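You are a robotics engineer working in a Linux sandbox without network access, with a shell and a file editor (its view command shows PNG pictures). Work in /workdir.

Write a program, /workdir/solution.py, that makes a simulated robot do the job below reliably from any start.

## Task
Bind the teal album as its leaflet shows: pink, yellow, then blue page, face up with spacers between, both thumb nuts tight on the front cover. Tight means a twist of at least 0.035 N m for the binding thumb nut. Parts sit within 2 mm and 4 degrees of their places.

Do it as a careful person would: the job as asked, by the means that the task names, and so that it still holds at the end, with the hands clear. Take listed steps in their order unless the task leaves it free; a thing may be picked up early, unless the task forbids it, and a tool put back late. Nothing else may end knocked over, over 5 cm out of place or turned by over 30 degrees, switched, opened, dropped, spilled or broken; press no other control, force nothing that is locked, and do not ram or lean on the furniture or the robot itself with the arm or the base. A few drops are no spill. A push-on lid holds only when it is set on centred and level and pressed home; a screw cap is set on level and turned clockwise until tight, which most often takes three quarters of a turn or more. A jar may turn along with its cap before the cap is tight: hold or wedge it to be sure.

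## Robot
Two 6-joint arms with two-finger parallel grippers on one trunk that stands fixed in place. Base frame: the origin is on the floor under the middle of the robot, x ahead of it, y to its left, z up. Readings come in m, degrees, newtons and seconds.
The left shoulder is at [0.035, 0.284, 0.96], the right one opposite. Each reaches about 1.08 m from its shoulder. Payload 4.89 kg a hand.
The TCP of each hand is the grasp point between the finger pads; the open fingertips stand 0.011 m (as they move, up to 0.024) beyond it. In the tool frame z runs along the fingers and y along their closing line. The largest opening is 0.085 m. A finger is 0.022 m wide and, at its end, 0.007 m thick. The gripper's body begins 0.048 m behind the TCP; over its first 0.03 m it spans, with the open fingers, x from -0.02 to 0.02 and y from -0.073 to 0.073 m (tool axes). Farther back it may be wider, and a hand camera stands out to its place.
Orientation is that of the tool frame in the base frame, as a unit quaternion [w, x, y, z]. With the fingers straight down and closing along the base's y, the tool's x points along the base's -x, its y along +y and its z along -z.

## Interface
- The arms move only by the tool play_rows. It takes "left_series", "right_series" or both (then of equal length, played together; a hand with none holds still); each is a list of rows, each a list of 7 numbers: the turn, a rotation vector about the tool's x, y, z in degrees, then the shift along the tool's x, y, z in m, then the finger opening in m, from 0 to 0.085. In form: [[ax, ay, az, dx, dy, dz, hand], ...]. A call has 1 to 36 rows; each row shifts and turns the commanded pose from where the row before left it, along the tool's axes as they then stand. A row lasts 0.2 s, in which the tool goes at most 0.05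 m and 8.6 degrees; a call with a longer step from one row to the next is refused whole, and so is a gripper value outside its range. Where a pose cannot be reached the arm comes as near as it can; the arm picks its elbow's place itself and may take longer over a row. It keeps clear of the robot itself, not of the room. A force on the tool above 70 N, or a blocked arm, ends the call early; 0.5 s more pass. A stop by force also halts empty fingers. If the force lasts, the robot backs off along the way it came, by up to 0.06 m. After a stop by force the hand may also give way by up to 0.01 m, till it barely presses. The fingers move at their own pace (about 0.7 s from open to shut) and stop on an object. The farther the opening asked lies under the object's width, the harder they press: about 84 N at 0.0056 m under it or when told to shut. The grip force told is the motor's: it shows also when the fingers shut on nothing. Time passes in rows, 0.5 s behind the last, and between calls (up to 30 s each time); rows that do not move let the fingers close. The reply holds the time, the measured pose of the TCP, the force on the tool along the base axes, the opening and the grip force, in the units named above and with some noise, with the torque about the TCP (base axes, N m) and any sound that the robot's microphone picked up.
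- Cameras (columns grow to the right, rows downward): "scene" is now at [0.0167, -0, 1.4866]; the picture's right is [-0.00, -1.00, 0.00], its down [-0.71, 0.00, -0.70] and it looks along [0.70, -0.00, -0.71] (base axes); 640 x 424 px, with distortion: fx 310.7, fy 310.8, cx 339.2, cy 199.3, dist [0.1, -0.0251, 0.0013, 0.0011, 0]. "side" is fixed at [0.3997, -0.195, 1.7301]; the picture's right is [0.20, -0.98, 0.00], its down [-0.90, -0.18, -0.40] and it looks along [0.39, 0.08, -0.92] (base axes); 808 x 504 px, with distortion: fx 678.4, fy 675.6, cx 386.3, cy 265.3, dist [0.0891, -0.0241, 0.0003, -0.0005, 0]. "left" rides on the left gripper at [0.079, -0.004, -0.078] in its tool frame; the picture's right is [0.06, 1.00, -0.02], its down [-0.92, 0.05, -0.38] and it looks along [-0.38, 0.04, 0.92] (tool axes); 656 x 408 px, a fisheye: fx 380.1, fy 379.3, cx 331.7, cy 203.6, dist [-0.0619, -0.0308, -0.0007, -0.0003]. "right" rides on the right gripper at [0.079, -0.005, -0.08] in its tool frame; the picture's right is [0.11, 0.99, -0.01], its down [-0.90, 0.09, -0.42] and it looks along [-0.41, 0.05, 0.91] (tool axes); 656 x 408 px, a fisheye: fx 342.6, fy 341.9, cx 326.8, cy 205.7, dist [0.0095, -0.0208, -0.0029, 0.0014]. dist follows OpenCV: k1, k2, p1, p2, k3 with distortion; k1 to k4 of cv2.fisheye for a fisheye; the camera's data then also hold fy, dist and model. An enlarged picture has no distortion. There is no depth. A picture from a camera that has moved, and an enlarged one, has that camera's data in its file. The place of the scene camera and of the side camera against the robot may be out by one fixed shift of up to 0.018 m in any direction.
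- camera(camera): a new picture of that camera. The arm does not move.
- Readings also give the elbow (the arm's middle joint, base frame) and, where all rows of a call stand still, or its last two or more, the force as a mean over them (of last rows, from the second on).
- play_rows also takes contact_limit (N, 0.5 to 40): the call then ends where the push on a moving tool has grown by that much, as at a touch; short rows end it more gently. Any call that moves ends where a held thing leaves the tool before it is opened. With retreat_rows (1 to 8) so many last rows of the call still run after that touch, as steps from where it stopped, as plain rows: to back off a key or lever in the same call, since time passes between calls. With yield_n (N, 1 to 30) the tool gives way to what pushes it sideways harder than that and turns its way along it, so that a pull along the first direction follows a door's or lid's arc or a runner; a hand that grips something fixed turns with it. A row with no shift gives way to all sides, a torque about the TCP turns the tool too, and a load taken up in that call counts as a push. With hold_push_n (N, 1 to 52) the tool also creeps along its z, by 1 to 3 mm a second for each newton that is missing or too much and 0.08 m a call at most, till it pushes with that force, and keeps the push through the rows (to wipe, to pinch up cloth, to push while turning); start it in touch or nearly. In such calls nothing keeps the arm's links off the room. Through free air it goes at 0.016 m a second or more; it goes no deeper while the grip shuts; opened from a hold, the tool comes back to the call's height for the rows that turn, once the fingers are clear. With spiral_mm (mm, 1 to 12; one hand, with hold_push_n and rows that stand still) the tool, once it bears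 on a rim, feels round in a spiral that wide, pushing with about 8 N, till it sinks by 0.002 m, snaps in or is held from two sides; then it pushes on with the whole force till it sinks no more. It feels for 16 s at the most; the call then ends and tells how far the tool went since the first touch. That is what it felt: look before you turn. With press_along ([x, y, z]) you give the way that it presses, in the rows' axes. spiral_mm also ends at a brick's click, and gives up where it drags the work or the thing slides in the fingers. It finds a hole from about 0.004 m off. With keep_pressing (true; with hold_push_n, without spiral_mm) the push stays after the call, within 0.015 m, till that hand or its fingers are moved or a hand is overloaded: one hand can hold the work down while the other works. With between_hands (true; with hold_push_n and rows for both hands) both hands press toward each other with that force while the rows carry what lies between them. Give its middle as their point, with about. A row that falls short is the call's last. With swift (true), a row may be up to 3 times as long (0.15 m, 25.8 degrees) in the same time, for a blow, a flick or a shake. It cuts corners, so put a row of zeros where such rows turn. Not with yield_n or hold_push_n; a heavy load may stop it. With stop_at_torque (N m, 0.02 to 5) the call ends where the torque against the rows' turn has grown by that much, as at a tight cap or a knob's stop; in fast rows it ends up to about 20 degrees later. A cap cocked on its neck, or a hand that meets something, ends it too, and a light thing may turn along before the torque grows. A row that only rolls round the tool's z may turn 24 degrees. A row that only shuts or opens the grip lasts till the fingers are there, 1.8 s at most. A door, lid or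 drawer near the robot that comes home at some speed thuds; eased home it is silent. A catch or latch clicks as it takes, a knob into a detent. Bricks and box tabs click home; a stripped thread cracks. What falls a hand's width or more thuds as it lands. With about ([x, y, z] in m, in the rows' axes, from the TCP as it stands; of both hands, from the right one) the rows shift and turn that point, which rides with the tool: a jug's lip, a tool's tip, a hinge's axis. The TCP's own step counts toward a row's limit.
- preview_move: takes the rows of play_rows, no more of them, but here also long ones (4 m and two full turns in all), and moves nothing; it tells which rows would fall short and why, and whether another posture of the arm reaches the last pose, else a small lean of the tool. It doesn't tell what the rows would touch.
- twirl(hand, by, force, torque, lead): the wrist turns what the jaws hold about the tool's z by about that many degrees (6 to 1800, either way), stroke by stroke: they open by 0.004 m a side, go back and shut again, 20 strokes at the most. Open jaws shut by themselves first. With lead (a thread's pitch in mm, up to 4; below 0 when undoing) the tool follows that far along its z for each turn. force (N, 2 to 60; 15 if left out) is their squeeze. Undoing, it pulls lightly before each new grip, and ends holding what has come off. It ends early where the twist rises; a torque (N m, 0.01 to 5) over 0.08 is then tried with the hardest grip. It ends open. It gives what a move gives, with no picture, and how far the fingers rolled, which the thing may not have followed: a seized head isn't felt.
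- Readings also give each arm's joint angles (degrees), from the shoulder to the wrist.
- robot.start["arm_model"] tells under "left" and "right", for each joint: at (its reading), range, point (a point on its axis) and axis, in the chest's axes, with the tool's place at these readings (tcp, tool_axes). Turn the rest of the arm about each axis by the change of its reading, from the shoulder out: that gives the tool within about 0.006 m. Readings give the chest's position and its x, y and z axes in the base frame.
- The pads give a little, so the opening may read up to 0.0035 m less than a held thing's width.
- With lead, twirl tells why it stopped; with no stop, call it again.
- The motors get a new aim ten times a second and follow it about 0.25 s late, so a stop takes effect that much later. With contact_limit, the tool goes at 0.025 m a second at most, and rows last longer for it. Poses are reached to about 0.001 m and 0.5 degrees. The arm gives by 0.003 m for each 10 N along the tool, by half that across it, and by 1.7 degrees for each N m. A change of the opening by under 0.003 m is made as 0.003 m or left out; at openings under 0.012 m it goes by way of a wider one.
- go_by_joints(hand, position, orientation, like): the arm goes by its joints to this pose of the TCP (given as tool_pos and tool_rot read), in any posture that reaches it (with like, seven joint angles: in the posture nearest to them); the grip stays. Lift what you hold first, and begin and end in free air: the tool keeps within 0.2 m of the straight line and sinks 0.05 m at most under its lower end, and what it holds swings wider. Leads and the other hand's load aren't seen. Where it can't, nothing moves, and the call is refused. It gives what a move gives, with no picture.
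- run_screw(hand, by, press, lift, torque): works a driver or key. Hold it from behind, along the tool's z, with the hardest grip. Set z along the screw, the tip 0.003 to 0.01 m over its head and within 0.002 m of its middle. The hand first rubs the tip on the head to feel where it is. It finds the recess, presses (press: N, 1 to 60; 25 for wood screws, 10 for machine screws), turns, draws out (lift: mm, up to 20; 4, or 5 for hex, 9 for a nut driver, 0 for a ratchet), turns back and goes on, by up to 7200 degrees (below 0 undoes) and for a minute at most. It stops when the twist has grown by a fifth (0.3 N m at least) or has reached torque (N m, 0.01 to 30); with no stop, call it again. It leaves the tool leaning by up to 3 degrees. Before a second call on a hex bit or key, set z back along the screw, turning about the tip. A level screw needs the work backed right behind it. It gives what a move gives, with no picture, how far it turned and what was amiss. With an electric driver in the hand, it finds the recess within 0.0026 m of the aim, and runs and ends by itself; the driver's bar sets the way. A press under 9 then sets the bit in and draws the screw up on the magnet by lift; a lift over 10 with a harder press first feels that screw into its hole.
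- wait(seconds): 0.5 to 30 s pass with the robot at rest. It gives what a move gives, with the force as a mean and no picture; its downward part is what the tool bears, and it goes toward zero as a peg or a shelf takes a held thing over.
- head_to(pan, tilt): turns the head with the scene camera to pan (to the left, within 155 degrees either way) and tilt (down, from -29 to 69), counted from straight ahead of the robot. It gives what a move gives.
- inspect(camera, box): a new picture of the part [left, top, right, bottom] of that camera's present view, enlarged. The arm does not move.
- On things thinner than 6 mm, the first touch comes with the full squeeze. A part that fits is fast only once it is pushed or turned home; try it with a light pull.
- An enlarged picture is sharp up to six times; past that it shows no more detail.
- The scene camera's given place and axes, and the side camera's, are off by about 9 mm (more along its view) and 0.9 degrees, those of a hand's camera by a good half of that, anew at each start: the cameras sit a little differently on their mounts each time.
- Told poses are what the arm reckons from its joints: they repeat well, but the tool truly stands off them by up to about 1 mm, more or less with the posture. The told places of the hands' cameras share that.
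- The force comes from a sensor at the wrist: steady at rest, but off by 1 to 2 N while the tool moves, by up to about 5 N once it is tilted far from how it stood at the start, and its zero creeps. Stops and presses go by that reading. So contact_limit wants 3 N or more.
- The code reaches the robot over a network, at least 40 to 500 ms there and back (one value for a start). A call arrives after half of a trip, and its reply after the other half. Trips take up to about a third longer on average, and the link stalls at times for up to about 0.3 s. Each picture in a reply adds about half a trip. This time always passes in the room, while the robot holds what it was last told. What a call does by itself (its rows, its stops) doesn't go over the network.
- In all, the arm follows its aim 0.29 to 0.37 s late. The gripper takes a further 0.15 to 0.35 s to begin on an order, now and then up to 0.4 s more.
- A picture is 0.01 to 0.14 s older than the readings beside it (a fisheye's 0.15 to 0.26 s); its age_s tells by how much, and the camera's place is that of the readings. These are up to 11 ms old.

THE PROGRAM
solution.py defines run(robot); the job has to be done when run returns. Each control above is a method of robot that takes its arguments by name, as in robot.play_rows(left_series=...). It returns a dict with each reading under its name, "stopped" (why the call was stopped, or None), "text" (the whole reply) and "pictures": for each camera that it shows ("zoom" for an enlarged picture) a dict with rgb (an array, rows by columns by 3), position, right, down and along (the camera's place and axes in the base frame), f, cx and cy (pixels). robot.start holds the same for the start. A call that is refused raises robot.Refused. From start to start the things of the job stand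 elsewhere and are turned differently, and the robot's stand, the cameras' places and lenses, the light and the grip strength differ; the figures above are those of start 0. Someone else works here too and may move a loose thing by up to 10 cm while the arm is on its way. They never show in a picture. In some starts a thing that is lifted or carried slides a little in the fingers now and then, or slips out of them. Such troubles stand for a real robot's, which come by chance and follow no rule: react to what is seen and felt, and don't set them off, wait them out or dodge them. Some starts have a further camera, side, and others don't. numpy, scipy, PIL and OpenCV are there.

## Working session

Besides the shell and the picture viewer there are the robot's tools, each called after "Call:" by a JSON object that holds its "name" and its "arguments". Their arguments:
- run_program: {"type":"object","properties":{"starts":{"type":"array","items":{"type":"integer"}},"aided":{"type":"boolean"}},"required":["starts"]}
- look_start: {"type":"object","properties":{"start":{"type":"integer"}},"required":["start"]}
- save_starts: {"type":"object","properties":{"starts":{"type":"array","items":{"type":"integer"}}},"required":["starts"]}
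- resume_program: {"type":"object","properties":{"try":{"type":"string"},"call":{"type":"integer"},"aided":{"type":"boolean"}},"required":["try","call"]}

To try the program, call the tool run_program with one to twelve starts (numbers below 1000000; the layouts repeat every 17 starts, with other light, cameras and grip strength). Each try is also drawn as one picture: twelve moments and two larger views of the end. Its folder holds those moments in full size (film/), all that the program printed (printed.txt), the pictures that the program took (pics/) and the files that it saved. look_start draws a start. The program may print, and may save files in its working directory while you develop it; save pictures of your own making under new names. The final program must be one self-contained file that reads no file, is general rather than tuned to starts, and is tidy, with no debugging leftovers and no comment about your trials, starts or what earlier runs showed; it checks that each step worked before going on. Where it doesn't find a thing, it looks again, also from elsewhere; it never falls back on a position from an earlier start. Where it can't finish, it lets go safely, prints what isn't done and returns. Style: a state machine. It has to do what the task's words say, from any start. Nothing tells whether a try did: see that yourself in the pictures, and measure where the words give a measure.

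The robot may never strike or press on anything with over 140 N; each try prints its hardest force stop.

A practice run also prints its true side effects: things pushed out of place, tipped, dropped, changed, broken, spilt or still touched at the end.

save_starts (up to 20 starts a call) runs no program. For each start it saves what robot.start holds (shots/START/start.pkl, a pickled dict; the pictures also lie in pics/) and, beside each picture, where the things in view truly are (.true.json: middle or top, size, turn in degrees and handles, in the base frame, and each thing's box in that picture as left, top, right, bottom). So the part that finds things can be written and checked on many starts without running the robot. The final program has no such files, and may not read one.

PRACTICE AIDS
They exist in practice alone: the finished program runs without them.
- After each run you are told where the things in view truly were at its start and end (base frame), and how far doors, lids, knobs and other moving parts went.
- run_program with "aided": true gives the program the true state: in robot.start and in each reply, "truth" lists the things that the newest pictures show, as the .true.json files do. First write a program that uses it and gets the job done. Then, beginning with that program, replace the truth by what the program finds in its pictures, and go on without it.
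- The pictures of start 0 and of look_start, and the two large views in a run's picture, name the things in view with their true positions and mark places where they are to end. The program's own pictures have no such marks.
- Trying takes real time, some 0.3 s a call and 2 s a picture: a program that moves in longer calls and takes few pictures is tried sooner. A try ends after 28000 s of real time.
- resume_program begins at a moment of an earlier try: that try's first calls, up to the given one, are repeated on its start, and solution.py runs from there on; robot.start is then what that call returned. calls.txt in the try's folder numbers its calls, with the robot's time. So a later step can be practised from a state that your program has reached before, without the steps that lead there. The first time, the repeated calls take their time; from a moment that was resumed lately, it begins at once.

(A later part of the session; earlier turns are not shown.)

```bash
cd /workdir && wc -l src/* && cat src/00_head.py src/60_bench.py
```

```text
    34 src/00_head.py
    88 src/10_geometry.py
    94 src/20_view.py
   115 src/25_fit.py
    86 src/28_kit.py
   373 src/30_detect.py
   134 src/35_calib.py
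   236 src/50_arm.py
   282 src/60_bench.py
   623 src/80_job.py
  2065 total
import colorsys
import copy
import itertools
from collections import namedtuple
from enum import Enum, auto

import cv2
import numpy as np
from scipy import ndimage
from scipy.optimize import least_squares
from scipy.spatial import ConvexHull, cKDTree
from scipy.spatial.transform import Rotation

UP = np.array([0.0, 0.0, 1.0])
MAX_OPENING = 0.085
MAX_ROWS = 36

BACK, FRONT, SPACER, NUT = "back cover", "front cover", "spacer", "thumb nut"
PINK, YELLOW, BLUE = "pink page", "yellow page", "blue page"
STEPS = (SPACER, PINK, SPACER, YELLOW, SPACER, BLUE, SPACER, FRONT, NUT, NUT)
HUES = {YELLOW: (40, 80), FRONT: (155, 204), BLUE: (204, 250), PINK: (280, 358)}
COVER_AREA = 0.012
MAT_THICKNESS = 0.006
MAT_TINT = np.array([0.96, 0.97, 1.07])
LEAFLET_LEAN = 24
APPROACH = 0.028
HOVER = 0.004
PASSING_HEIGHT = 0.064
GIVE = 0.00045
RELEASE = 0.009
LEAST_DEPTH = 0.003
NO_WAY = 100
TIGHT = 0.035
SEATING_TWIST = 0.048


# ---------------------------------------------------------------- the work place

class Bench:
    """What is known of the work place. The mat's frame lies on its top, with y away from the robot;
    the album's frame is that of the back cover."""

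    def __init__(self, kit, mat, mat_size, album):
        self.kit, self.mat, self.mat_size, self.album = kit, mat, mat_size, album
        self.parts = []
        self.fitted = []

    def stack(self, extra=()):
        """The parts on the posts, from the back cover up, and on them any `extra` kinds."""
        parts = [Part(self.kit[BACK], self.album)]
        for kind in [*self.fitted, *extra]:
            if kind != NUT:
                parts.append(Part(self.kit[kind], parts[-1].pose.shifted(UP * self.kit[kind].thickness)))
        return parts

    def seat(self, kind):
        """Where the next part of this kind belongs."""
        if kind != NUT:
            return self.stack([kind])[-1].pose
        return self.nut_seat(self.fitted.count(NUT))

    def nut_seat(self, index):
        return self.stack()[-1].pose @ Pose(None, self.kit[FRONT].holes[1 - index] + UP * self.kit[NUT].thickness)

    @property
    def tip_height(self):
        return self.album.p[2] + self.kit.post_height

    def is_fitted(self, part):
        """Whether something that was seen is one of the parts on the posts."""
        holes = self.album.inverse()(part.pose(part.shape.holes))[:, None, :2]
        return (part.kind in self.fitted and norm(holes - self.kit.tips[:, :2]).min(1).max() < 0.01
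                and (part.kind == NUT or part.pose.p[2] < self.stack()[-1].pose.p[2] + 0.004))

    def is_loose(self, part):
        """Whether something that was seen is a loose part, rather than a fitted one or a leaflet's picture."""
        place = part.middle[None]
        return (not self.is_fitted(part) and self.leaflet_room(place, 0) > -0.01 and self.off_mat(part.middle) < 0.2
                and (part.kind != NUT or 0 < -self.overlap(place, part, 0) < 0.02))

    def _blocks(self, ignored):
        """Everything that stands up from the table, as (frame of its top, low corner, high corner)."""
        yield self.mat, -self.mat_size / 2, self.mat_size / 2
        for tip in self.album(self.kit.tips):
            yield Pose(None, tip), np.full(2, -0.003), np.full(2, 0.003)
        for part in self.parts + self.stack()[-2:]:
            if not part.is_same(ignored):
                yield part.pose, part.shape.low, part.shape.high
                if part.shape.handle.any():
                    knob = np.array([26 if part.kind == FRONT else 16, 15]) * self.kit.mm
                    yield part.pose @ Pose(None, part.shape.handle), -knob, knob

    def heights(self, points, ignored=None, margin=0.001):
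        """The height of the highest thing within `margin` of each point, seen from above."""
        heights = np.full(len(points), self.mat.p[2] - MAT_THICKNESS)
        for frame, low, high in self._blocks(ignored):
            local = frame.inverse()(points)[:, :2]
            nearest = np.clip(local, low, high)
            top = frame.p[2] + nearest @ frame.R[2, :2]
            heights = np.where(norm(local - nearest) <= margin, np.maximum(heights, top), heights)
        return heights

    def overlap(self, points, ignored=None, margin=0.001):
        """How deep the deepest of these points lies in something."""
        return (self.heights(points, ignored, margin) - points[:, 2]).max()

    def off_mat(self, point):
        return norm(np.maximum(np.abs(self.mat.inverse()(point)[:2]) - self.mat_size / 2, 0))

    @property
    def leaflet_normal(self):
        return self.mat.R @ turn((1, 0, 0), 90 - LEAFLET_LEAN) @ UP

    def leaflet_room(self, centres, radii):
        """The gap between spheres and the space behind the mat in which the leaflet leans."""
        foot = self.mat((0, self.mat_size[1] / 2 + 0.005, -MAT_THICKNESS))
        beside = np.abs((centres - foot) @ self.mat.R[:, 0]) - 0.45 * self.mat_size[0]
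        return (np.maximum((centres - foot) @ self.leaflet_normal, beside) - radii).min()

    def table_room(self, centres, radii):
        return (centres[:, 2] - radii - self.heights(centres, margin=0.7 * radii)).min()

    def admits(self, arm, pose):
        """Whether the arm reaches this pose with room for its hand."""
        return arm.reaches(pose) and min(self.leaflet_room(*arm.body(pose)), self.table_room(*arm.body(pose))) > 0.003

    def roll_range(self, arm, pose):
        """How far the hand can roll either way from this pose."""
        ends = []
        for way in (-1, 1):
            rolls = np.linspace(arm.roll(pose), way * 150, 20)
            free = [self.admits(arm, arm.with_roll(pose.p, pose.R[:, 2], roll)) for roll in rolls[1:]]
            ends.append(rolls[(free + [False]).index(False)])
        return ends

    def free_places(self, shape):
        """Poses on the mat at which this part would lie with room round it, nearest to the robot first."""
        rim = shape.outline.points[::3]
        footprint = np.vstack([rim, (rim + shape.middle) / 2]) - shape.middle
        spots = [self.mat((x, y, shape.thickness))
                 for x in np.arange(-0.28, 0.29, 0.02) for y in np.arange(-0.1, 0.07, 0.02)]
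        for spot in sorted(spots, key=lambda p: norm(p - self.album.p) + 0.5 * norm(p[:2])):
            for yaw in (0, 180, 90, -90):
                centred = Pose(self.mat.R @ turn(UP, yaw), spot)
                levels = [self.heights(centred(footprint), margin=margin) for margin in (0, 0.012)]
                if np.abs(np.array(levels) - self.mat.p[2]).max() < 0.0005:
                    yield centred @ Pose(None, -shape.middle)


def measure_bench(views, cover, overview, mat_outline, cover_outline):
    """The bench, from calibrated views of the back cover and the scene camera's outlines; None without posts."""
    cover, size, _ = next(filter(None, (cover_dots(view, cover) for view in views)))
    cover, size = fit_rectangle(views, cover, size, (0.003, 0.0015, 0.001))
    kit = Kit(size.sum() * 132 / 232)
    ways = [frame @ Pose(None, -kit[BACK].middle) for frame in (cover, cover @ HALF_TURN)]
    album = next((way for view in views for way in ways if find_posts(view, kit, way, 0.004)), None)
    if album is None:
        return None
    height = cover.p[2] - kit[BACK].thickness
    offset = cover.p - enclosing_rectangle(overview.on_level(cover_outline, cover.p[2]))[0].p
    mat, mat_size = enclosing_rectangle(overview.on_level(mat_outline, height) + offset)
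    return Bench(kit, mat if mat.R[:, 1] @ mat.p > 0 else mat @ HALF_TURN, mat_size, album)


# ---------------------------------------------------------------- planning grasps

# hold is the part's pose in the tool frame; depth is how far the fingertips go down the handle.
Grasp = namedtuple("Grasp", "arm hold width opening depth name")


def hover_pose(bench, shape, seat, hold):
    """The tool pose that holds a part just over the tips of the posts."""
    return seat.at_height(bench.tip_height + shape.thickness + HOVER) @ hold.inverse()


def turning_height(shape, seat):
    """The height of the TCP at which the fingers turn a nut and stay clear of the cover."""
    return seat.p[2] - shape.thickness + 0.004 + fingertip_reach(0)


def sighting_pose(bench, shape, hover, side=-1):
    """A tool pose near `hover` from which the camera sees the posts beside the held part."""
    forward, across = level(hover.yaw), bench.album.R[:, 0]
    shifts = {SPACER: 0.047 * side * across - 0.022 * forward, NUT: -0.025 * forward}
    return hover.shifted(shifts.get(shape.kind, 0.025 * across) + 0.006 * UP)


def plan_seat(bench, arm, shape, hold):
    """The part's seat, turned so that this arm can fit it as it is held; None if it needs a new grip."""
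    sights = hold.inverse()(arm.camera.p) - shape.holes
    if max(angle_between(sight, UP) for sight in sights) > 58:
        return None
    if shape.kind == NUT:
        fit, yaws = angle_between(hold.R[:, 2], -UP) < 4 and abs(hold.p[0]) < 0.0015, range(0, 360, 30)
    elif shape.kind == SPACER:
        fit, yaws = abs(hold.inverse()(UP * fingertip_reach(0))[1]) < 0.018 and abs(hold.R[1, 0]) > 0.99, (0, 180)
    else:
        fit, yaws = hold.R[0, 0] < -0.7, (0,)
    options = []
    for yaw in yaws if fit else ():
        seat = bench.seat(shape.kind) @ Pose(turn(UP, yaw))
        hover = hover_pose(bench, shape, seat, hold)
        poses = (seat @ hold.inverse(), hover, sighting_pose(bench, shape, hover))
        if all(bench.admits(arm, pose) for pose in poses) and abs(arm.roll(hover)) < arm.roll_limit - 6:
            options.append((abs(arm.roll(hover)), seat))
    return min(options, key=lambda option: option[0])[1] if options else None


def grasp_choices(shape):
    """Ways to hold a part, as (cost, bearing of the camera, width, pitch, shift, gap at each jaw)."""
    pitches = [sign * p for p in (5, 10, 15, 20, 27, 35, 45, 55) for sign in (1, -1)] + [0]
    shifts = (0, 0.012, -0.012, 0.024, -0.024, 0.036, -0.036) if shape.kind == SPACER else (0,)
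    for (closing, width), side, pitch, shift, gap in itertools.product(
            shape.grips, (90, 270), pitches, shifts, (0.004, 0.002)):
        heading = closing + side
        cost = abs(pitch) / 10 + abs(shift) / 0.012 + (gap < 0.003)
        if shape.knob:
            cost += angle_between(level(heading), level(180)) / 20
        yield cost, heading, width, pitch, shift, gap


def gripping_pose(shape, heading, width, pitch, shift, depth):
    """The tool in the part's frame, with the lowest edge of the fingertips this far down the handle."""
    dip = np.sin(np.radians(pitch))
    anchor = np.array([-np.clip(0.02 * dip, -0.006, 0.006), 0, fingertip_reach(width)])
    R = pointing_down(heading) @ turn((0, 1, 0), pitch)
    return Pose(R, shape.handle + (0, shift, (0.011 - abs(anchor[0])) * abs(dip) - depth) - R @ anchor)


def plan_grasp(bench, arms, part, failed=()):
    """The cheapest grasp of a part, as (cost, Grasp). The names of grasps that `failed` cost extra."""
    shape, normal = part.shape, part.pose.R[:, 2]
    depth = shape.handle_height - {SPACER: 0.0013, NUT: 0.0025}.get(shape.kind, 0.0008)
    best = (NO_WAY, None)
    for base_cost, heading, width, pitch, shift, gap in sorted(grasp_choices(shape)):
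        if base_cost > best[0] or part.toppled:
            break
        pose = part.pose @ gripping_pose(shape, heading, width, pitch, shift, depth)
        for arm in arms:
            if not (arm.reaches(pose) and arm.reaches(pose.shifted(normal * APPROACH))):
                continue
            tips = pose(np.vstack([fingertips(w, fingertip_reach(w)) for w in width + gap * np.arange(3)]))
            shallow = max(0, bench.overlap(tips, part) - 0.0003) / normal[2]
            raised = pose.shifted(normal * shallow)
            if depth - shallow < LEAST_DEPTH + 0.001 or bench.table_room(*arm.body(raised)) < 0.003:
                continue
            grasp = Grasp(arm, raised.inverse() @ part.pose, width, width + 2 * gap, depth - shallow,
                          (arm.side, heading, shift))
            cost = (base_cost + (shallow / 0.0015) ** 2 + abs(arm.roll(raised)) / 150 + 3 * failed.count(grasp.name)
                    + 2 * norm(pose.p - arm.base) + 400 * max(0, 0.005 - bench.leaflet_room(*arm.body(raised))))
            if cost < best[0] and plan_seat(bench, arm, shape, grasp.hold) is None:
                cost += 5
            if cost < best[0]:
                best = (cost, grasp)
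    return best


def nudge_choices(part):
    """Ways to shove a spacer, as (cost, point on its top edge, direction of the push, its moves on the way)."""
    shares = np.linspace(0, 1, 9)
    for side in (1, -1):
        push = level(bearing(-side * part.pose.R[:, 0]))
        for length in (0.007, 0.012, 0.017):
            moves = [Pose(None, push * length * share) for share in shares]
            yield length / 0.02, part.pose((side * part.shape.high[0], 0, 0)), push, moves
        for end, angle in itertools.product((1, -1), (20, 40, 60, 80)):
            point, pivot = part.pose([(side * part.shape.high[0], end * 0.03, 0), (0, -end * 0.035, 0)])
            turns = [turn(np.cross(point - pivot, push) * UP, angle * share) for share in shares]
            yield 1 + angle / 40, point, push, [Pose(R, pivot - R @ pivot) for R in turns]


def nudge_strokes(bench, arms, part, point, push, moves):
    """Ways of the shut fingers that make these moves, the deepest first, as (depth, arm, tool poses).
    The fingers lean over the spacer, so that their lowest edge wedges into the gap beside it."""
    tips = fingertips(0, fingertip_reach(0))
    for depth, aside, lean, sense in itertools.product(
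            (0.0055, 0.004, 0.0025, 0.001, 0), (0, 30, -30, 60, -60, 90, -90), (25, 35, 45, 55), (1, -1)):
        R = pointing_down(bearing(-sense * push) + aside) @ turn((0, 1, 0), sense * lean)
        along, across, _ = np.abs(level(aside))
        edge = point - push * (0.001 + 0.008 * across + depth * np.tan(np.radians(lean)) * along) - depth * UP
        poses = [Pose(R, move(edge) - R @ (-sense * 0.011, 0, fingertip_reach(0))) for move in moves]
        for arm in arms:
            if (all(bench.admits(arm, pose) for pose in [poses[0].shifted(UP * APPROACH), *poses[::4]])
                    and bench.overlap(np.vstack([pose(tips) for pose in poses]), part, margin=0) < 0.0003):
                yield depth, arm, poses


def plan_nudge(bench, arms, part):
    """The cheapest shove after which a spacer can be grasped, as (arm, tool poses, the spacer then), or None."""
    underside = part.pose(part.shape.outline.points - UP * part.shape.thickness)
    best = (NO_WAY, None)
    for cost, point, push, moves in sorted(nudge_choices(part), key=lambda choice: choice[0]):
        moved = Part(part.shape, moves[-1] @ part.pose)
        climb = bench.overlap(np.vstack([move(underside) for move in moves]), part, 0) - bench.overlap(underside, part, 0)
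        cost += (climb / 0.0015) ** 2 + 500 * max(0, bench.off_mat(moved.middle) - max(0.022, bench.off_mat(part.middle)))
        if cost < best[0]:
            cost += plan_grasp(bench, arms, Part(part.shape, moves[-3] @ part.pose))[0]
        if cost < best[0]:
            depth, arm, poses = next(nudge_strokes(bench, arms, part, point, push, moves), (-np.inf, None, None))
            cost += (0.0055 - depth) / 0.0015
            if cost < best[0]:
                best = (cost, (arm, poses, moved))
    return best[1]


def plan_stand_up(bench, arms, nut):
    """How to tip a toppled nut onto its face, as (arm, tool pose that takes it, tool pose that lets it go), or None."""
    centre = nut.pose(-UP * nut.shape.thickness / 2)
    jaws = fingertips(2 * nut.shape.high[0] + RELEASE, fingertip_reach(0))
    for arm, sense, way in itertools.product(arms, (1, -1), (1, -1)):
        anchor = np.array([-sense * 0.005, 0, fingertip_reach(0) - 0.003])
        axes = [pointing_down(bearing(way * nut.pose.R[:, 2])) @ turn((0, 1, 0), sense * pitch) for pitch in (-12, 52)]
        take, leave = (Pose(R, centre - R @ anchor) for R in axes)
        if all(bench.admits(arm, pose) and bench.overlap(pose(jaws), nut) < 0.002 for pose in (take, leave)):
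            return arm, take, leave
    return None
```

```bash
cd /workdir && sed -n 1,420p src/80_job.py
```

```text
# ---------------------------------------------------------------- the job

class State(Enum):
    ORIENT = auto()
    CALIBRATE = auto()
    SURVEY = auto()
    CHOOSE = auto()
    SEARCH = auto()
    GRASP = auto()
    NUDGE = auto()
    STAND_UP = auto()
    ALIGN = auto()
    SET_DOWN = auto()
    THREAD = auto()
    MOUNT = auto()
    REGRIP = auto()
    SCREW = auto()
    TIGHTEN = auto()
    VERIFY = auto()
    RELOCATE = auto()
    RECOVER = auto()
    FINISH = auto()
    GIVE_UP = auto()
    END = auto()


class Setback(Exception):
    """A step did not go as it should."""


class Job:
    """The state machine. Each state is a method that returns the next state."""

    # Distance, turn from the arm's own side, slant, side slant and place in the picture (up, right).
    CALIBRATION_VIEWS = ((0.32, 0, 18, 0, 5, 0), (0.3, -15, 15, 15, 10, 28), (0.2, -65, 20, 0, 8, 0),
                         (0.21, -20, 38, 0, 4, 0), (0.2, 0, 20, 18, 8, -10), (0.2, 10, 20, -18, 8, 10),
                         (0.3, 15, 15, -15, 10, -28), (0.2, 65, 18, 0, 8, 0), (0.3, 100, 12, 0, 16, 0))
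    MAX_SETBACKS = 10
    MAX_STROKES = 26

    def __init__(self, robot):
        self.robot = robot
        self.arms = [Arm(robot, side) for side in ("right", "left")]
        self.arm = None
        self.facing, self.head_tilt = robot.start["head pan, tilt"]
        self.park_height = max(arm.pose.p[2] for arm in self.arms) + 0.1
        self.overview = self.cover = self.bench = None
        self.part = self.close_view = self.hold = self.held_width = self.seat = None
        self.setbacks, self.failed_grasps = 0, []
        self.press_share, self.strokes, self.tight = 1, 0, False

    def run(self):
        state = State.ORIENT
        while state is not State.END:
            state = self.step(state)

    def step(self, state):
        if self.setbacks > self.MAX_SETBACKS:
            state = State.GIVE_UP
        try:
            return getattr(self, state.name.lower())()
        except (Setback, self.robot.Refused) as trouble:
            print(f"{state.name}, {self.wanted}: {trouble}")
            self.setbacks += 1
            return State.END if state is State.GIVE_UP else State.RECOVER

    @property
    def remaining(self):
        return STEPS[len(self.bench.fitted):] if self.bench else STEPS

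    @property
    def wanted(self):
        return (self.remaining or STEPS[-1:])[0]

    @property
    def shape(self):
        return self.bench.kit[self.wanted]

    @property
    def ready_arms(self):
        return [arm for arm in self.arms if arm.calibrated]

    # -- moving and looking

    @staticmethod
    def expect_free(stopped):
        if stopped:
            raise Setback(f"the arm stopped ({stopped})")

    def park(self, arm):
        place = Pose(None, arm.base + 0.5 * level(self.facing + 45 * np.sign(arm.base[1])))
        self.arm = arm
        self.travel(arm.with_roll(place.at_height(self.park_height).p, -UP, 0), rest=0)
        self.arm = None

    def use(self, arm):
        """Only one arm is over the table at a time."""
        if self.arm not in (None, arm):
            self.park(self.arm)
        self.arm = arm

    def cleared(self, pose):
        """The pose, moved so that the hand and its load pass over the posts and before the leaflet."""
        arm, bench = self.arm, self.bench
        if self.cover is None:
            return arm.drawn_in(pose.at_height(self.park_height))
        centres, radii = arm.body(pose)
        points = pose(fingertips(max(arm.width, arm.opening), fingertip_reach(min(arm.width, arm.opening))))
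        if self.hold:
            points = np.vstack([points, (pose @ self.hold)(self.shape.corners)])
        centres, radii = np.vstack([centres, points]), np.append(radii, np.zeros(len(points)))
        shift = UP * max(0, self.cover.p[2] + PASSING_HEIGHT - (centres[:, 2] - radii).min())
        if bench:
            shift += bench.leaflet_normal * max(0, 0.003 - bench.leaflet_room(centres + shift, radii))
        return arm.drawn_in(pose.shifted(shift))

    def travel(self, target, rest=4):
        way = [self.cleared(pose) for pose in [self.arm.aim] + self.arm.path(self.arm.aim, target, 0.036)]
        self.expect_free(self.arm.move(*way, target, step=0.045, rest=rest))
        self.arm.reconcile()

    def look_at(self, target, distance, margin, arms=None, aside=0, slant=14, raised=None):
        """Take the nearest hand that can see a place there, and return its picture."""
        arms = sorted(arms or self.ready_arms, key=lambda a: norm(a.base - target) - 0.1 * (a is self.arm))
        for lean, arm in itertools.product(range(slant, 55, 10), arms):
            pose = arm.viewpoint(target, distance, bearing(arm.base - target) + aside, lean, 0, raised or 35 * distance)
            if self.bench.admits(arm, pose):
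                self.use(arm)
                if not self.hold:
                    arm.opening = MAX_OPENING
                self.travel(self.cleared(pose))
                return arm.look(target, margin)
        return None

    def back_off(self, distance, direction=UP):
        """Draw the hand straight out of where it is."""
        self.expect_free(self.arm.move(self.arm.drawn_in(self.arm.aim.shifted(direction * distance)), step=0.012))

    def let_go(self):
        self.arm.set_opening(max(self.arm.width, self.held_width) + RELEASE)
        self.hold = None

    def rise_over_posts(self):
        arm = self.arm
        lowest = arm.aim(fingertips(arm.width, fingertip_reach(arm.width)))[:, 2].min()
        self.back_off(max(0.0, self.cover.p[2] + PASSING_HEIGHT - lowest))

    # -- getting to know the work place

    def orient(self):
        """Find the mat and the cover in its middle with the scene camera."""
        for swerve in (0, -20, 20, -45, 45):
            self.facing = float(np.clip(self.robot.start["head pan, tilt"][0] + swerve, -55, 55))
            for arm in self.arms:
                self.park(arm)
            self.robot.head_to(pan=self.facing, tilt=self.head_tilt)
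            view = View(self.robot.camera(camera="scene")["pictures"]["scene"])
            outlines = find_mat(view)
            if outlines:
                self.overview = (view, *outlines)
                self.cover = at_cover_size(view, *enclosing_rectangle(view.on_level(outlines[1], 0)))
                return State.CALIBRATE
        print("The mat with the album's parts is not in sight.")
        return State.GIVE_UP

    def sight_cover(self, arm):
        sightings = []
        for distance, aside, *angles in self.CALIBRATION_VIEWS:
            pose = arm.viewpoint(self.cover.p, distance, bearing(arm.base - self.cover.p) + aside, *angles)
            pose = arm.drawn_in(pose) if not sightings or norm(arm.drawn_in(pose).p - pose.p) < 0.03 else None
            if pose:
                self.travel(self.cleared(pose))
                view = arm.look(self.cover(box_corners((-0.065, -0.05, 0), (0.065, 0.05, 0.02))),
                                0.015 if sightings else 0.12)
                seen = cover_dots(view, self.cover)
                if not sightings and seen:
                    self.cover = at_cover_size(view, *seen[:2])
                    view = arm.look(self.cover.p, 0.1)
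                    seen = cover_dots(view, self.cover)
                if seen:
                    sightings.append((view, *seen))
                elif not sightings:
                    break
        if len(sightings) < 6:
            raise Setback("the cover was not seen from enough sides")
        return sightings

    def calibrate(self):
        """Find how each hand camera sits, and with that the album's place and size."""
        arms = sorted(self.arms, key=lambda a: norm(a.base - self.cover.p))
        for arm in reversed(arms):
            if arm.calibrated or (arm is not arms[0] and norm((arm.base - self.cover.p)[:2]) > 0.92):
                continue
            self.use(arm)
            sightings = self.sight_cover(arm)
            error, height, disagreement = solve_camera_error(sightings)
            if disagreement > 0.001:
                raise Setback("the pictures of the cover disagree")
            arm.camera_error, arm.calibrated = error, True
            arm.colour_cast = np.median([colour_cast(*sighting[:3]) for sighting in sightings], 0)
            self.cover = self.cover.at_height(height)
            views = [view.recalibrated(arm) for view, *_ in sightings]
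            self.bench = measure_bench(views, self.cover, *self.overview) or self.bench
        if self.bench is None:
            arms[0].forget_calibration()
            raise Setback("no posts were seen on the cover")
        return State.SURVEY

    def note(self, found):
        """Add newly seen parts to those that are known, leaving out what is on the posts."""
        bench = self.bench
        loose = [part for part in found if bench.is_loose(part)]
        bench.parts = distinct(loose + bench.parts)

    def survey(self):
        """Look over the whole mat and its surroundings."""
        bench, views = self.bench, []
        bench.parts = []
        spots = [bench.mat((x * bench.mat_size[0], 0, 0)) for x in (-0.42, 0, 0.42)]
        for spot in sorted(spots, key=lambda p: norm(p - (self.arm or self.arms[0]).base)):
            view = self.look_at(spot, 0.38, 0.25)
            if view:
                views.append(view.without_thin_lines())
                self.note(find_parts(view, bench.kit, self.remaining, spot, 0.25))
        bench.mat, bench.mat_size = fit_rectangle(views, bench.mat, bench.mat_size, (0.018, 0.008, 0.003), 0.6)
        return State.CHOOSE

    def search(self):
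        """Look for the wanted part from nearer by, beginning where it was last seen."""
        bench = self.bench
        last = self.part.middle if self.part else bench.album.p
        spots = [bench.mat((x * bench.mat_size[0], y, 0)) for x in (-0.56, -0.28, 0, 0.28, 0.56) for y in (-0.1, 0.08)]
        spots = [np.append(last[:2], bench.mat.p[2])] + sorted(spots, key=lambda p: norm(p - last))
        for spot in spots:
            view = self.look_at(spot, 0.3, 0.19, aside=(0, 35, -35)[self.setbacks % 3])
            if view:
                rises = (0, 0.015, 0.03, 0.043) if norm(spot - bench.album.p) < 0.22 else (0,)
                self.note(find_fallen(view, bench.kit, self.wanted, spot, 0.19, rises))
            if any(part.kind == self.wanted and part.score > 0.7 for part in bench.parts):
                return State.CHOOSE
        self.setbacks += 2
        raise Setback("it is nowhere to be seen")

    # -- picking a part up

    def choose(self):
        """Take a close look at the handiest part of the wanted kind."""
        bench, shape = self.bench, self.shape
        if not self.remaining:
            return State.FINISH
        parts = [part for part in bench.parts if part.kind == shape.kind and part.score > 0.6]
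        if not parts:
            return State.SEARCH
        plans = [plan_grasp(bench, self.ready_arms, part, self.failed_grasps) for part in parts]
        best = int(np.argmin([cost + 50 * (part.score < 0.7) for part, (cost, _) in zip(parts, plans)]))
        self.part, grasp = parts[best], plans[best][1]
        bench.parts.remove(self.part)
        place, margin = self.part.middle, norm(shape.high - shape.low) / 2 + 0.025
        view = self.look_at(place, 0.21, margin, grasp and [grasp.arm], slant=4 if self.part.toppled else 14)
        seen = [refit([view], self.part, (4, 4, 0.004, 0.004))] if view and not self.part.toppled else []
        if view and not any(part.score > 0.9 for part in seen):
            seen += find_fallen(view, bench.kit, shape.kind, place - UP * shape.thickness, margin)
        seen = [part for part in distinct(seen) if part.score > 0.68 and bench.is_loose(part)]
        if not seen:
            raise Setback("it is not where it was seen")
        self.part, self.close_view = min(seen, key=lambda part: norm(part.middle - place)).settled(), view
        self.note([self.part])
        return State.STAND_UP if self.part.toppled else State.GRASP

    def lower_to(self, target, normal=UP):
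        """Feel down to a pose from just above it. Returns by how much the fingers stayed short of it."""
        arm = self.arm
        self.expect_free(arm.settle(target.shifted(normal * 0.013), -0.008 * normal))
        arm.feel(-normal, (arm.pose.p - target.p) @ normal, 0.0012)
        return (arm.pose.p - target.p) @ normal

    def close_on(self, width):
        """Shut the fingers and check that they hold something this wide."""
        arm, opening = self.arm, self.arm.opening
        arm.set_opening(0)
        if not -0.004 < arm.width - width < 0.002:
            arm.set_opening(opening)
            raise Setback("the fingers did not close on it")
        self.held_width = arm.width

    def grasp(self):
        """Bring the open fingers over the part, look once more, go down and close."""
        bench, shape, part = self.bench, self.shape, self.part
        _, grasp = plan_grasp(bench, [self.arm], part, self.failed_grasps)
        if shape.kind == SPACER and (grasp is None or len(self.failed_grasps) > 2):
            return State.NUDGE
        if grasp is None:
            raise Setback("there is no way to grasp it")
        arm = self.arm
        arm.opening = grasp.opening
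        self.travel((part.pose @ grasp.hold.inverse()).shifted(part.pose.R[:, 2] * APPROACH))
        view = arm.look(part.pose(shape.corners), 0.008)
        seen = refit([self.close_view, view], part, (0.1, 0.1, 0.003, 0.003) if shape.kind == NUT else (4, 3, 0.003, 0.003))
        if seen.score < 0.55:
            raise Setback("it is no longer between the fingers")
        self.part = seen.settled()
        self.failed_grasps.append(grasp.name)
        normal = self.part.pose.R[:, 2]
        if grasp.depth - self.lower_to(self.part.pose @ grasp.hold.inverse(), normal) < LEAST_DEPTH:
            raise Setback("a finger landed on something")
        self.close_on(grasp.width)
        self.failed_grasps.pop()
        bench.forget(part)
        self.hold = arm.pose.inverse() @ self.part.pose
        self.back_off(APPROACH)
        return State.ALIGN

    def nudge(self):
        """With shut fingers, shove a spacer that the jaws cannot get round to where they can."""
        self.setbacks, self.failed_grasps = self.setbacks + 1, []
        plan = plan_nudge(self.bench, self.ready_arms, self.part)
        if plan is None:
            raise Setback("there is no way to get at it")
        arm, poses, moved = plan
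        print('nudge', arm.side, 'lean', round(180 - poses[0].tilt), 'turn', round(moved.pose.angle_to(self.part.pose)), 'way', ((poses[-1].p - poses[0].p) * 1e3).round())
        self.use(arm)
        arm.opening = 0
        self.travel(poses[0].shifted(UP * APPROACH))
        self.lower_to(poses[0])
        way = [pose.shifted(arm.aim.p - poses[0].p) for pose in poses]
        arm.move(*way, step=0.003, rest=2, contact_limit=12)
        self.bench.forget(self.part)
        self.note([moved])
        self.back_off(APPROACH)
        return State.CHOOSE

    def stand_up(self):
        """Take a nut that lies on its side and tip it onto its face."""
        bench, shape = self.bench, self.shape
        self.setbacks += 1
        ground = bench.heights(self.part.pose([-UP * shape.thickness / 2]), self.part, 0)[0]
        plan = plan_stand_up(bench, [self.arm] + self.ready_arms, Part(shape, self.part.pose.at_height(ground + shape.high[0])))
        if plan is None:
            raise Setback("there is no way to get at it")
        arm, take, leave = plan
        self.use(arm)
        arm.opening = 2 * shape.high[0] + RELEASE
        self.travel(take.shifted(UP * APPROACH))
        self.lower_to(take)
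        self.close_on(2 * shape.high[0])
        self.expect_free(arm.move(take.shifted(UP * 0.02), leave.shifted(UP * 0.02), step=0.01))
        self.lower_to(leave.shifted(UP * 0.001))
        self.let_go()
        self.back_off(APPROACH)
        return State.CHOOSE

    def set_down(self):
        """Lay the part on a free place on the mat, to take it anew from there."""
        arm, bench, shape = self.arm, self.bench, self.shape
        for place in bench.free_places(shape):
            pose = place @ self.hold.inverse()
            if bench.admits(arm, pose) and plan_grasp(bench, self.ready_arms, Part(shape, place))[0] < 5:
                break
        else:
            raise Setback("there is no free place to set it down")
        self.travel(pose.shifted(UP * 0.02), rest=1)
        if arm.feel(-UP, 0.021, 0.0012):
            self.back_off(0.001)
        self.let_go()
        self.back_off(APPROACH)
        self.note([Part(shape, place)])
        self.setbacks += 1
        return State.CHOOSE

    # -- putting it on the posts

    def align(self):
        """See the held part and the posts in one picture."""
        arm, bench, shape = self.arm, self.bench, self.shape
        for side in (-1, 1, -1):
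            seat = plan_seat(bench, arm, shape, self.hold)
            if seat is None:
                return State.SET_DOWN
            self.travel(self.cleared(sighting_pose(bench, shape, hover_pose(bench, shape, seat, self.hold), side)))
            tips = seat.at_height(bench.tip_height)(shape.holes)
            held = Part(shape, arm.pose @ self.hold)
            views = [arm.look(held.pose(shape.corners), 0.008)] if shape.knob else []
            views.append(arm.look(np.vstack([tips, held.pose(1.6 * shape.holes)]), 0.016))
            held = refit(views, held, (1, 0.1, 0.002, 0.0005) if shape.kind == NUT else (4, 4, 0.004, 0.003))
            print('held', round(held.score, 2))
            if held.score < 0.55:
                return State.SET_DOWN if arm.width > 0.5 * self.held_width else State.RECOVER
            self.hold = views[-1].tool.inverse() @ held.pose
            if shape.kind == NUT and plan_seat(bench, arm, shape, self.hold) is None:
                return State.SET_DOWN
            if shape.kind == NUT:
                found = find_tip(views[-1], bench.kit, tips[0], 0.008)
                album = bench.album.shifted(found[0][1] - tips[0]) if found else None
            else:
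                album = find_posts(views[-1], bench.kit, bench.album, 0.009)
            if album:
                self.seat = album @ bench.album.inverse() @ seat
                bench.album = album
                return State.MOUNT if shape.kind == NUT else State.THREAD
        return State.RELOCATE

    def pushed_up(self):
        """Whether the held part is bent or tipped up out of its place in the fingers."""
        shape = self.shape
        view = self.arm.look((self.arm.pose @ self.hold)(1.7 * shape.holes), 0.012)
        held = view.tool @ self.hold
        seen = fit_edges([view], shape.outline, held, (3, 1, 0.001, 0.003))
        print('rise', ((seen(shape.holes) - held(shape.holes))[:, 2]*1e3).round(1), edge_support(view, shape.outline, seen))
        return ((seen(shape.holes) - held(shape.holes))[:, 2].max() > 0.0015
                or edge_support(view, shape.outline, seen)[0] < 0.5)

    def work_past(self, ledge, unloaded):
        """Rub the held part on a ledge at this height until its holes slip over it."""
        arm = self.arm
        above = self.seat.at_height(ledge + self.shape.thickness + 0.001)
        for radius in (0.001, 0.0016):
            self.expect_free(arm.move(above @ self.hold.inverse(), step=0.0025, contact_limit=6)
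                             or arm.rub(above.p, radius, 0.004))
```

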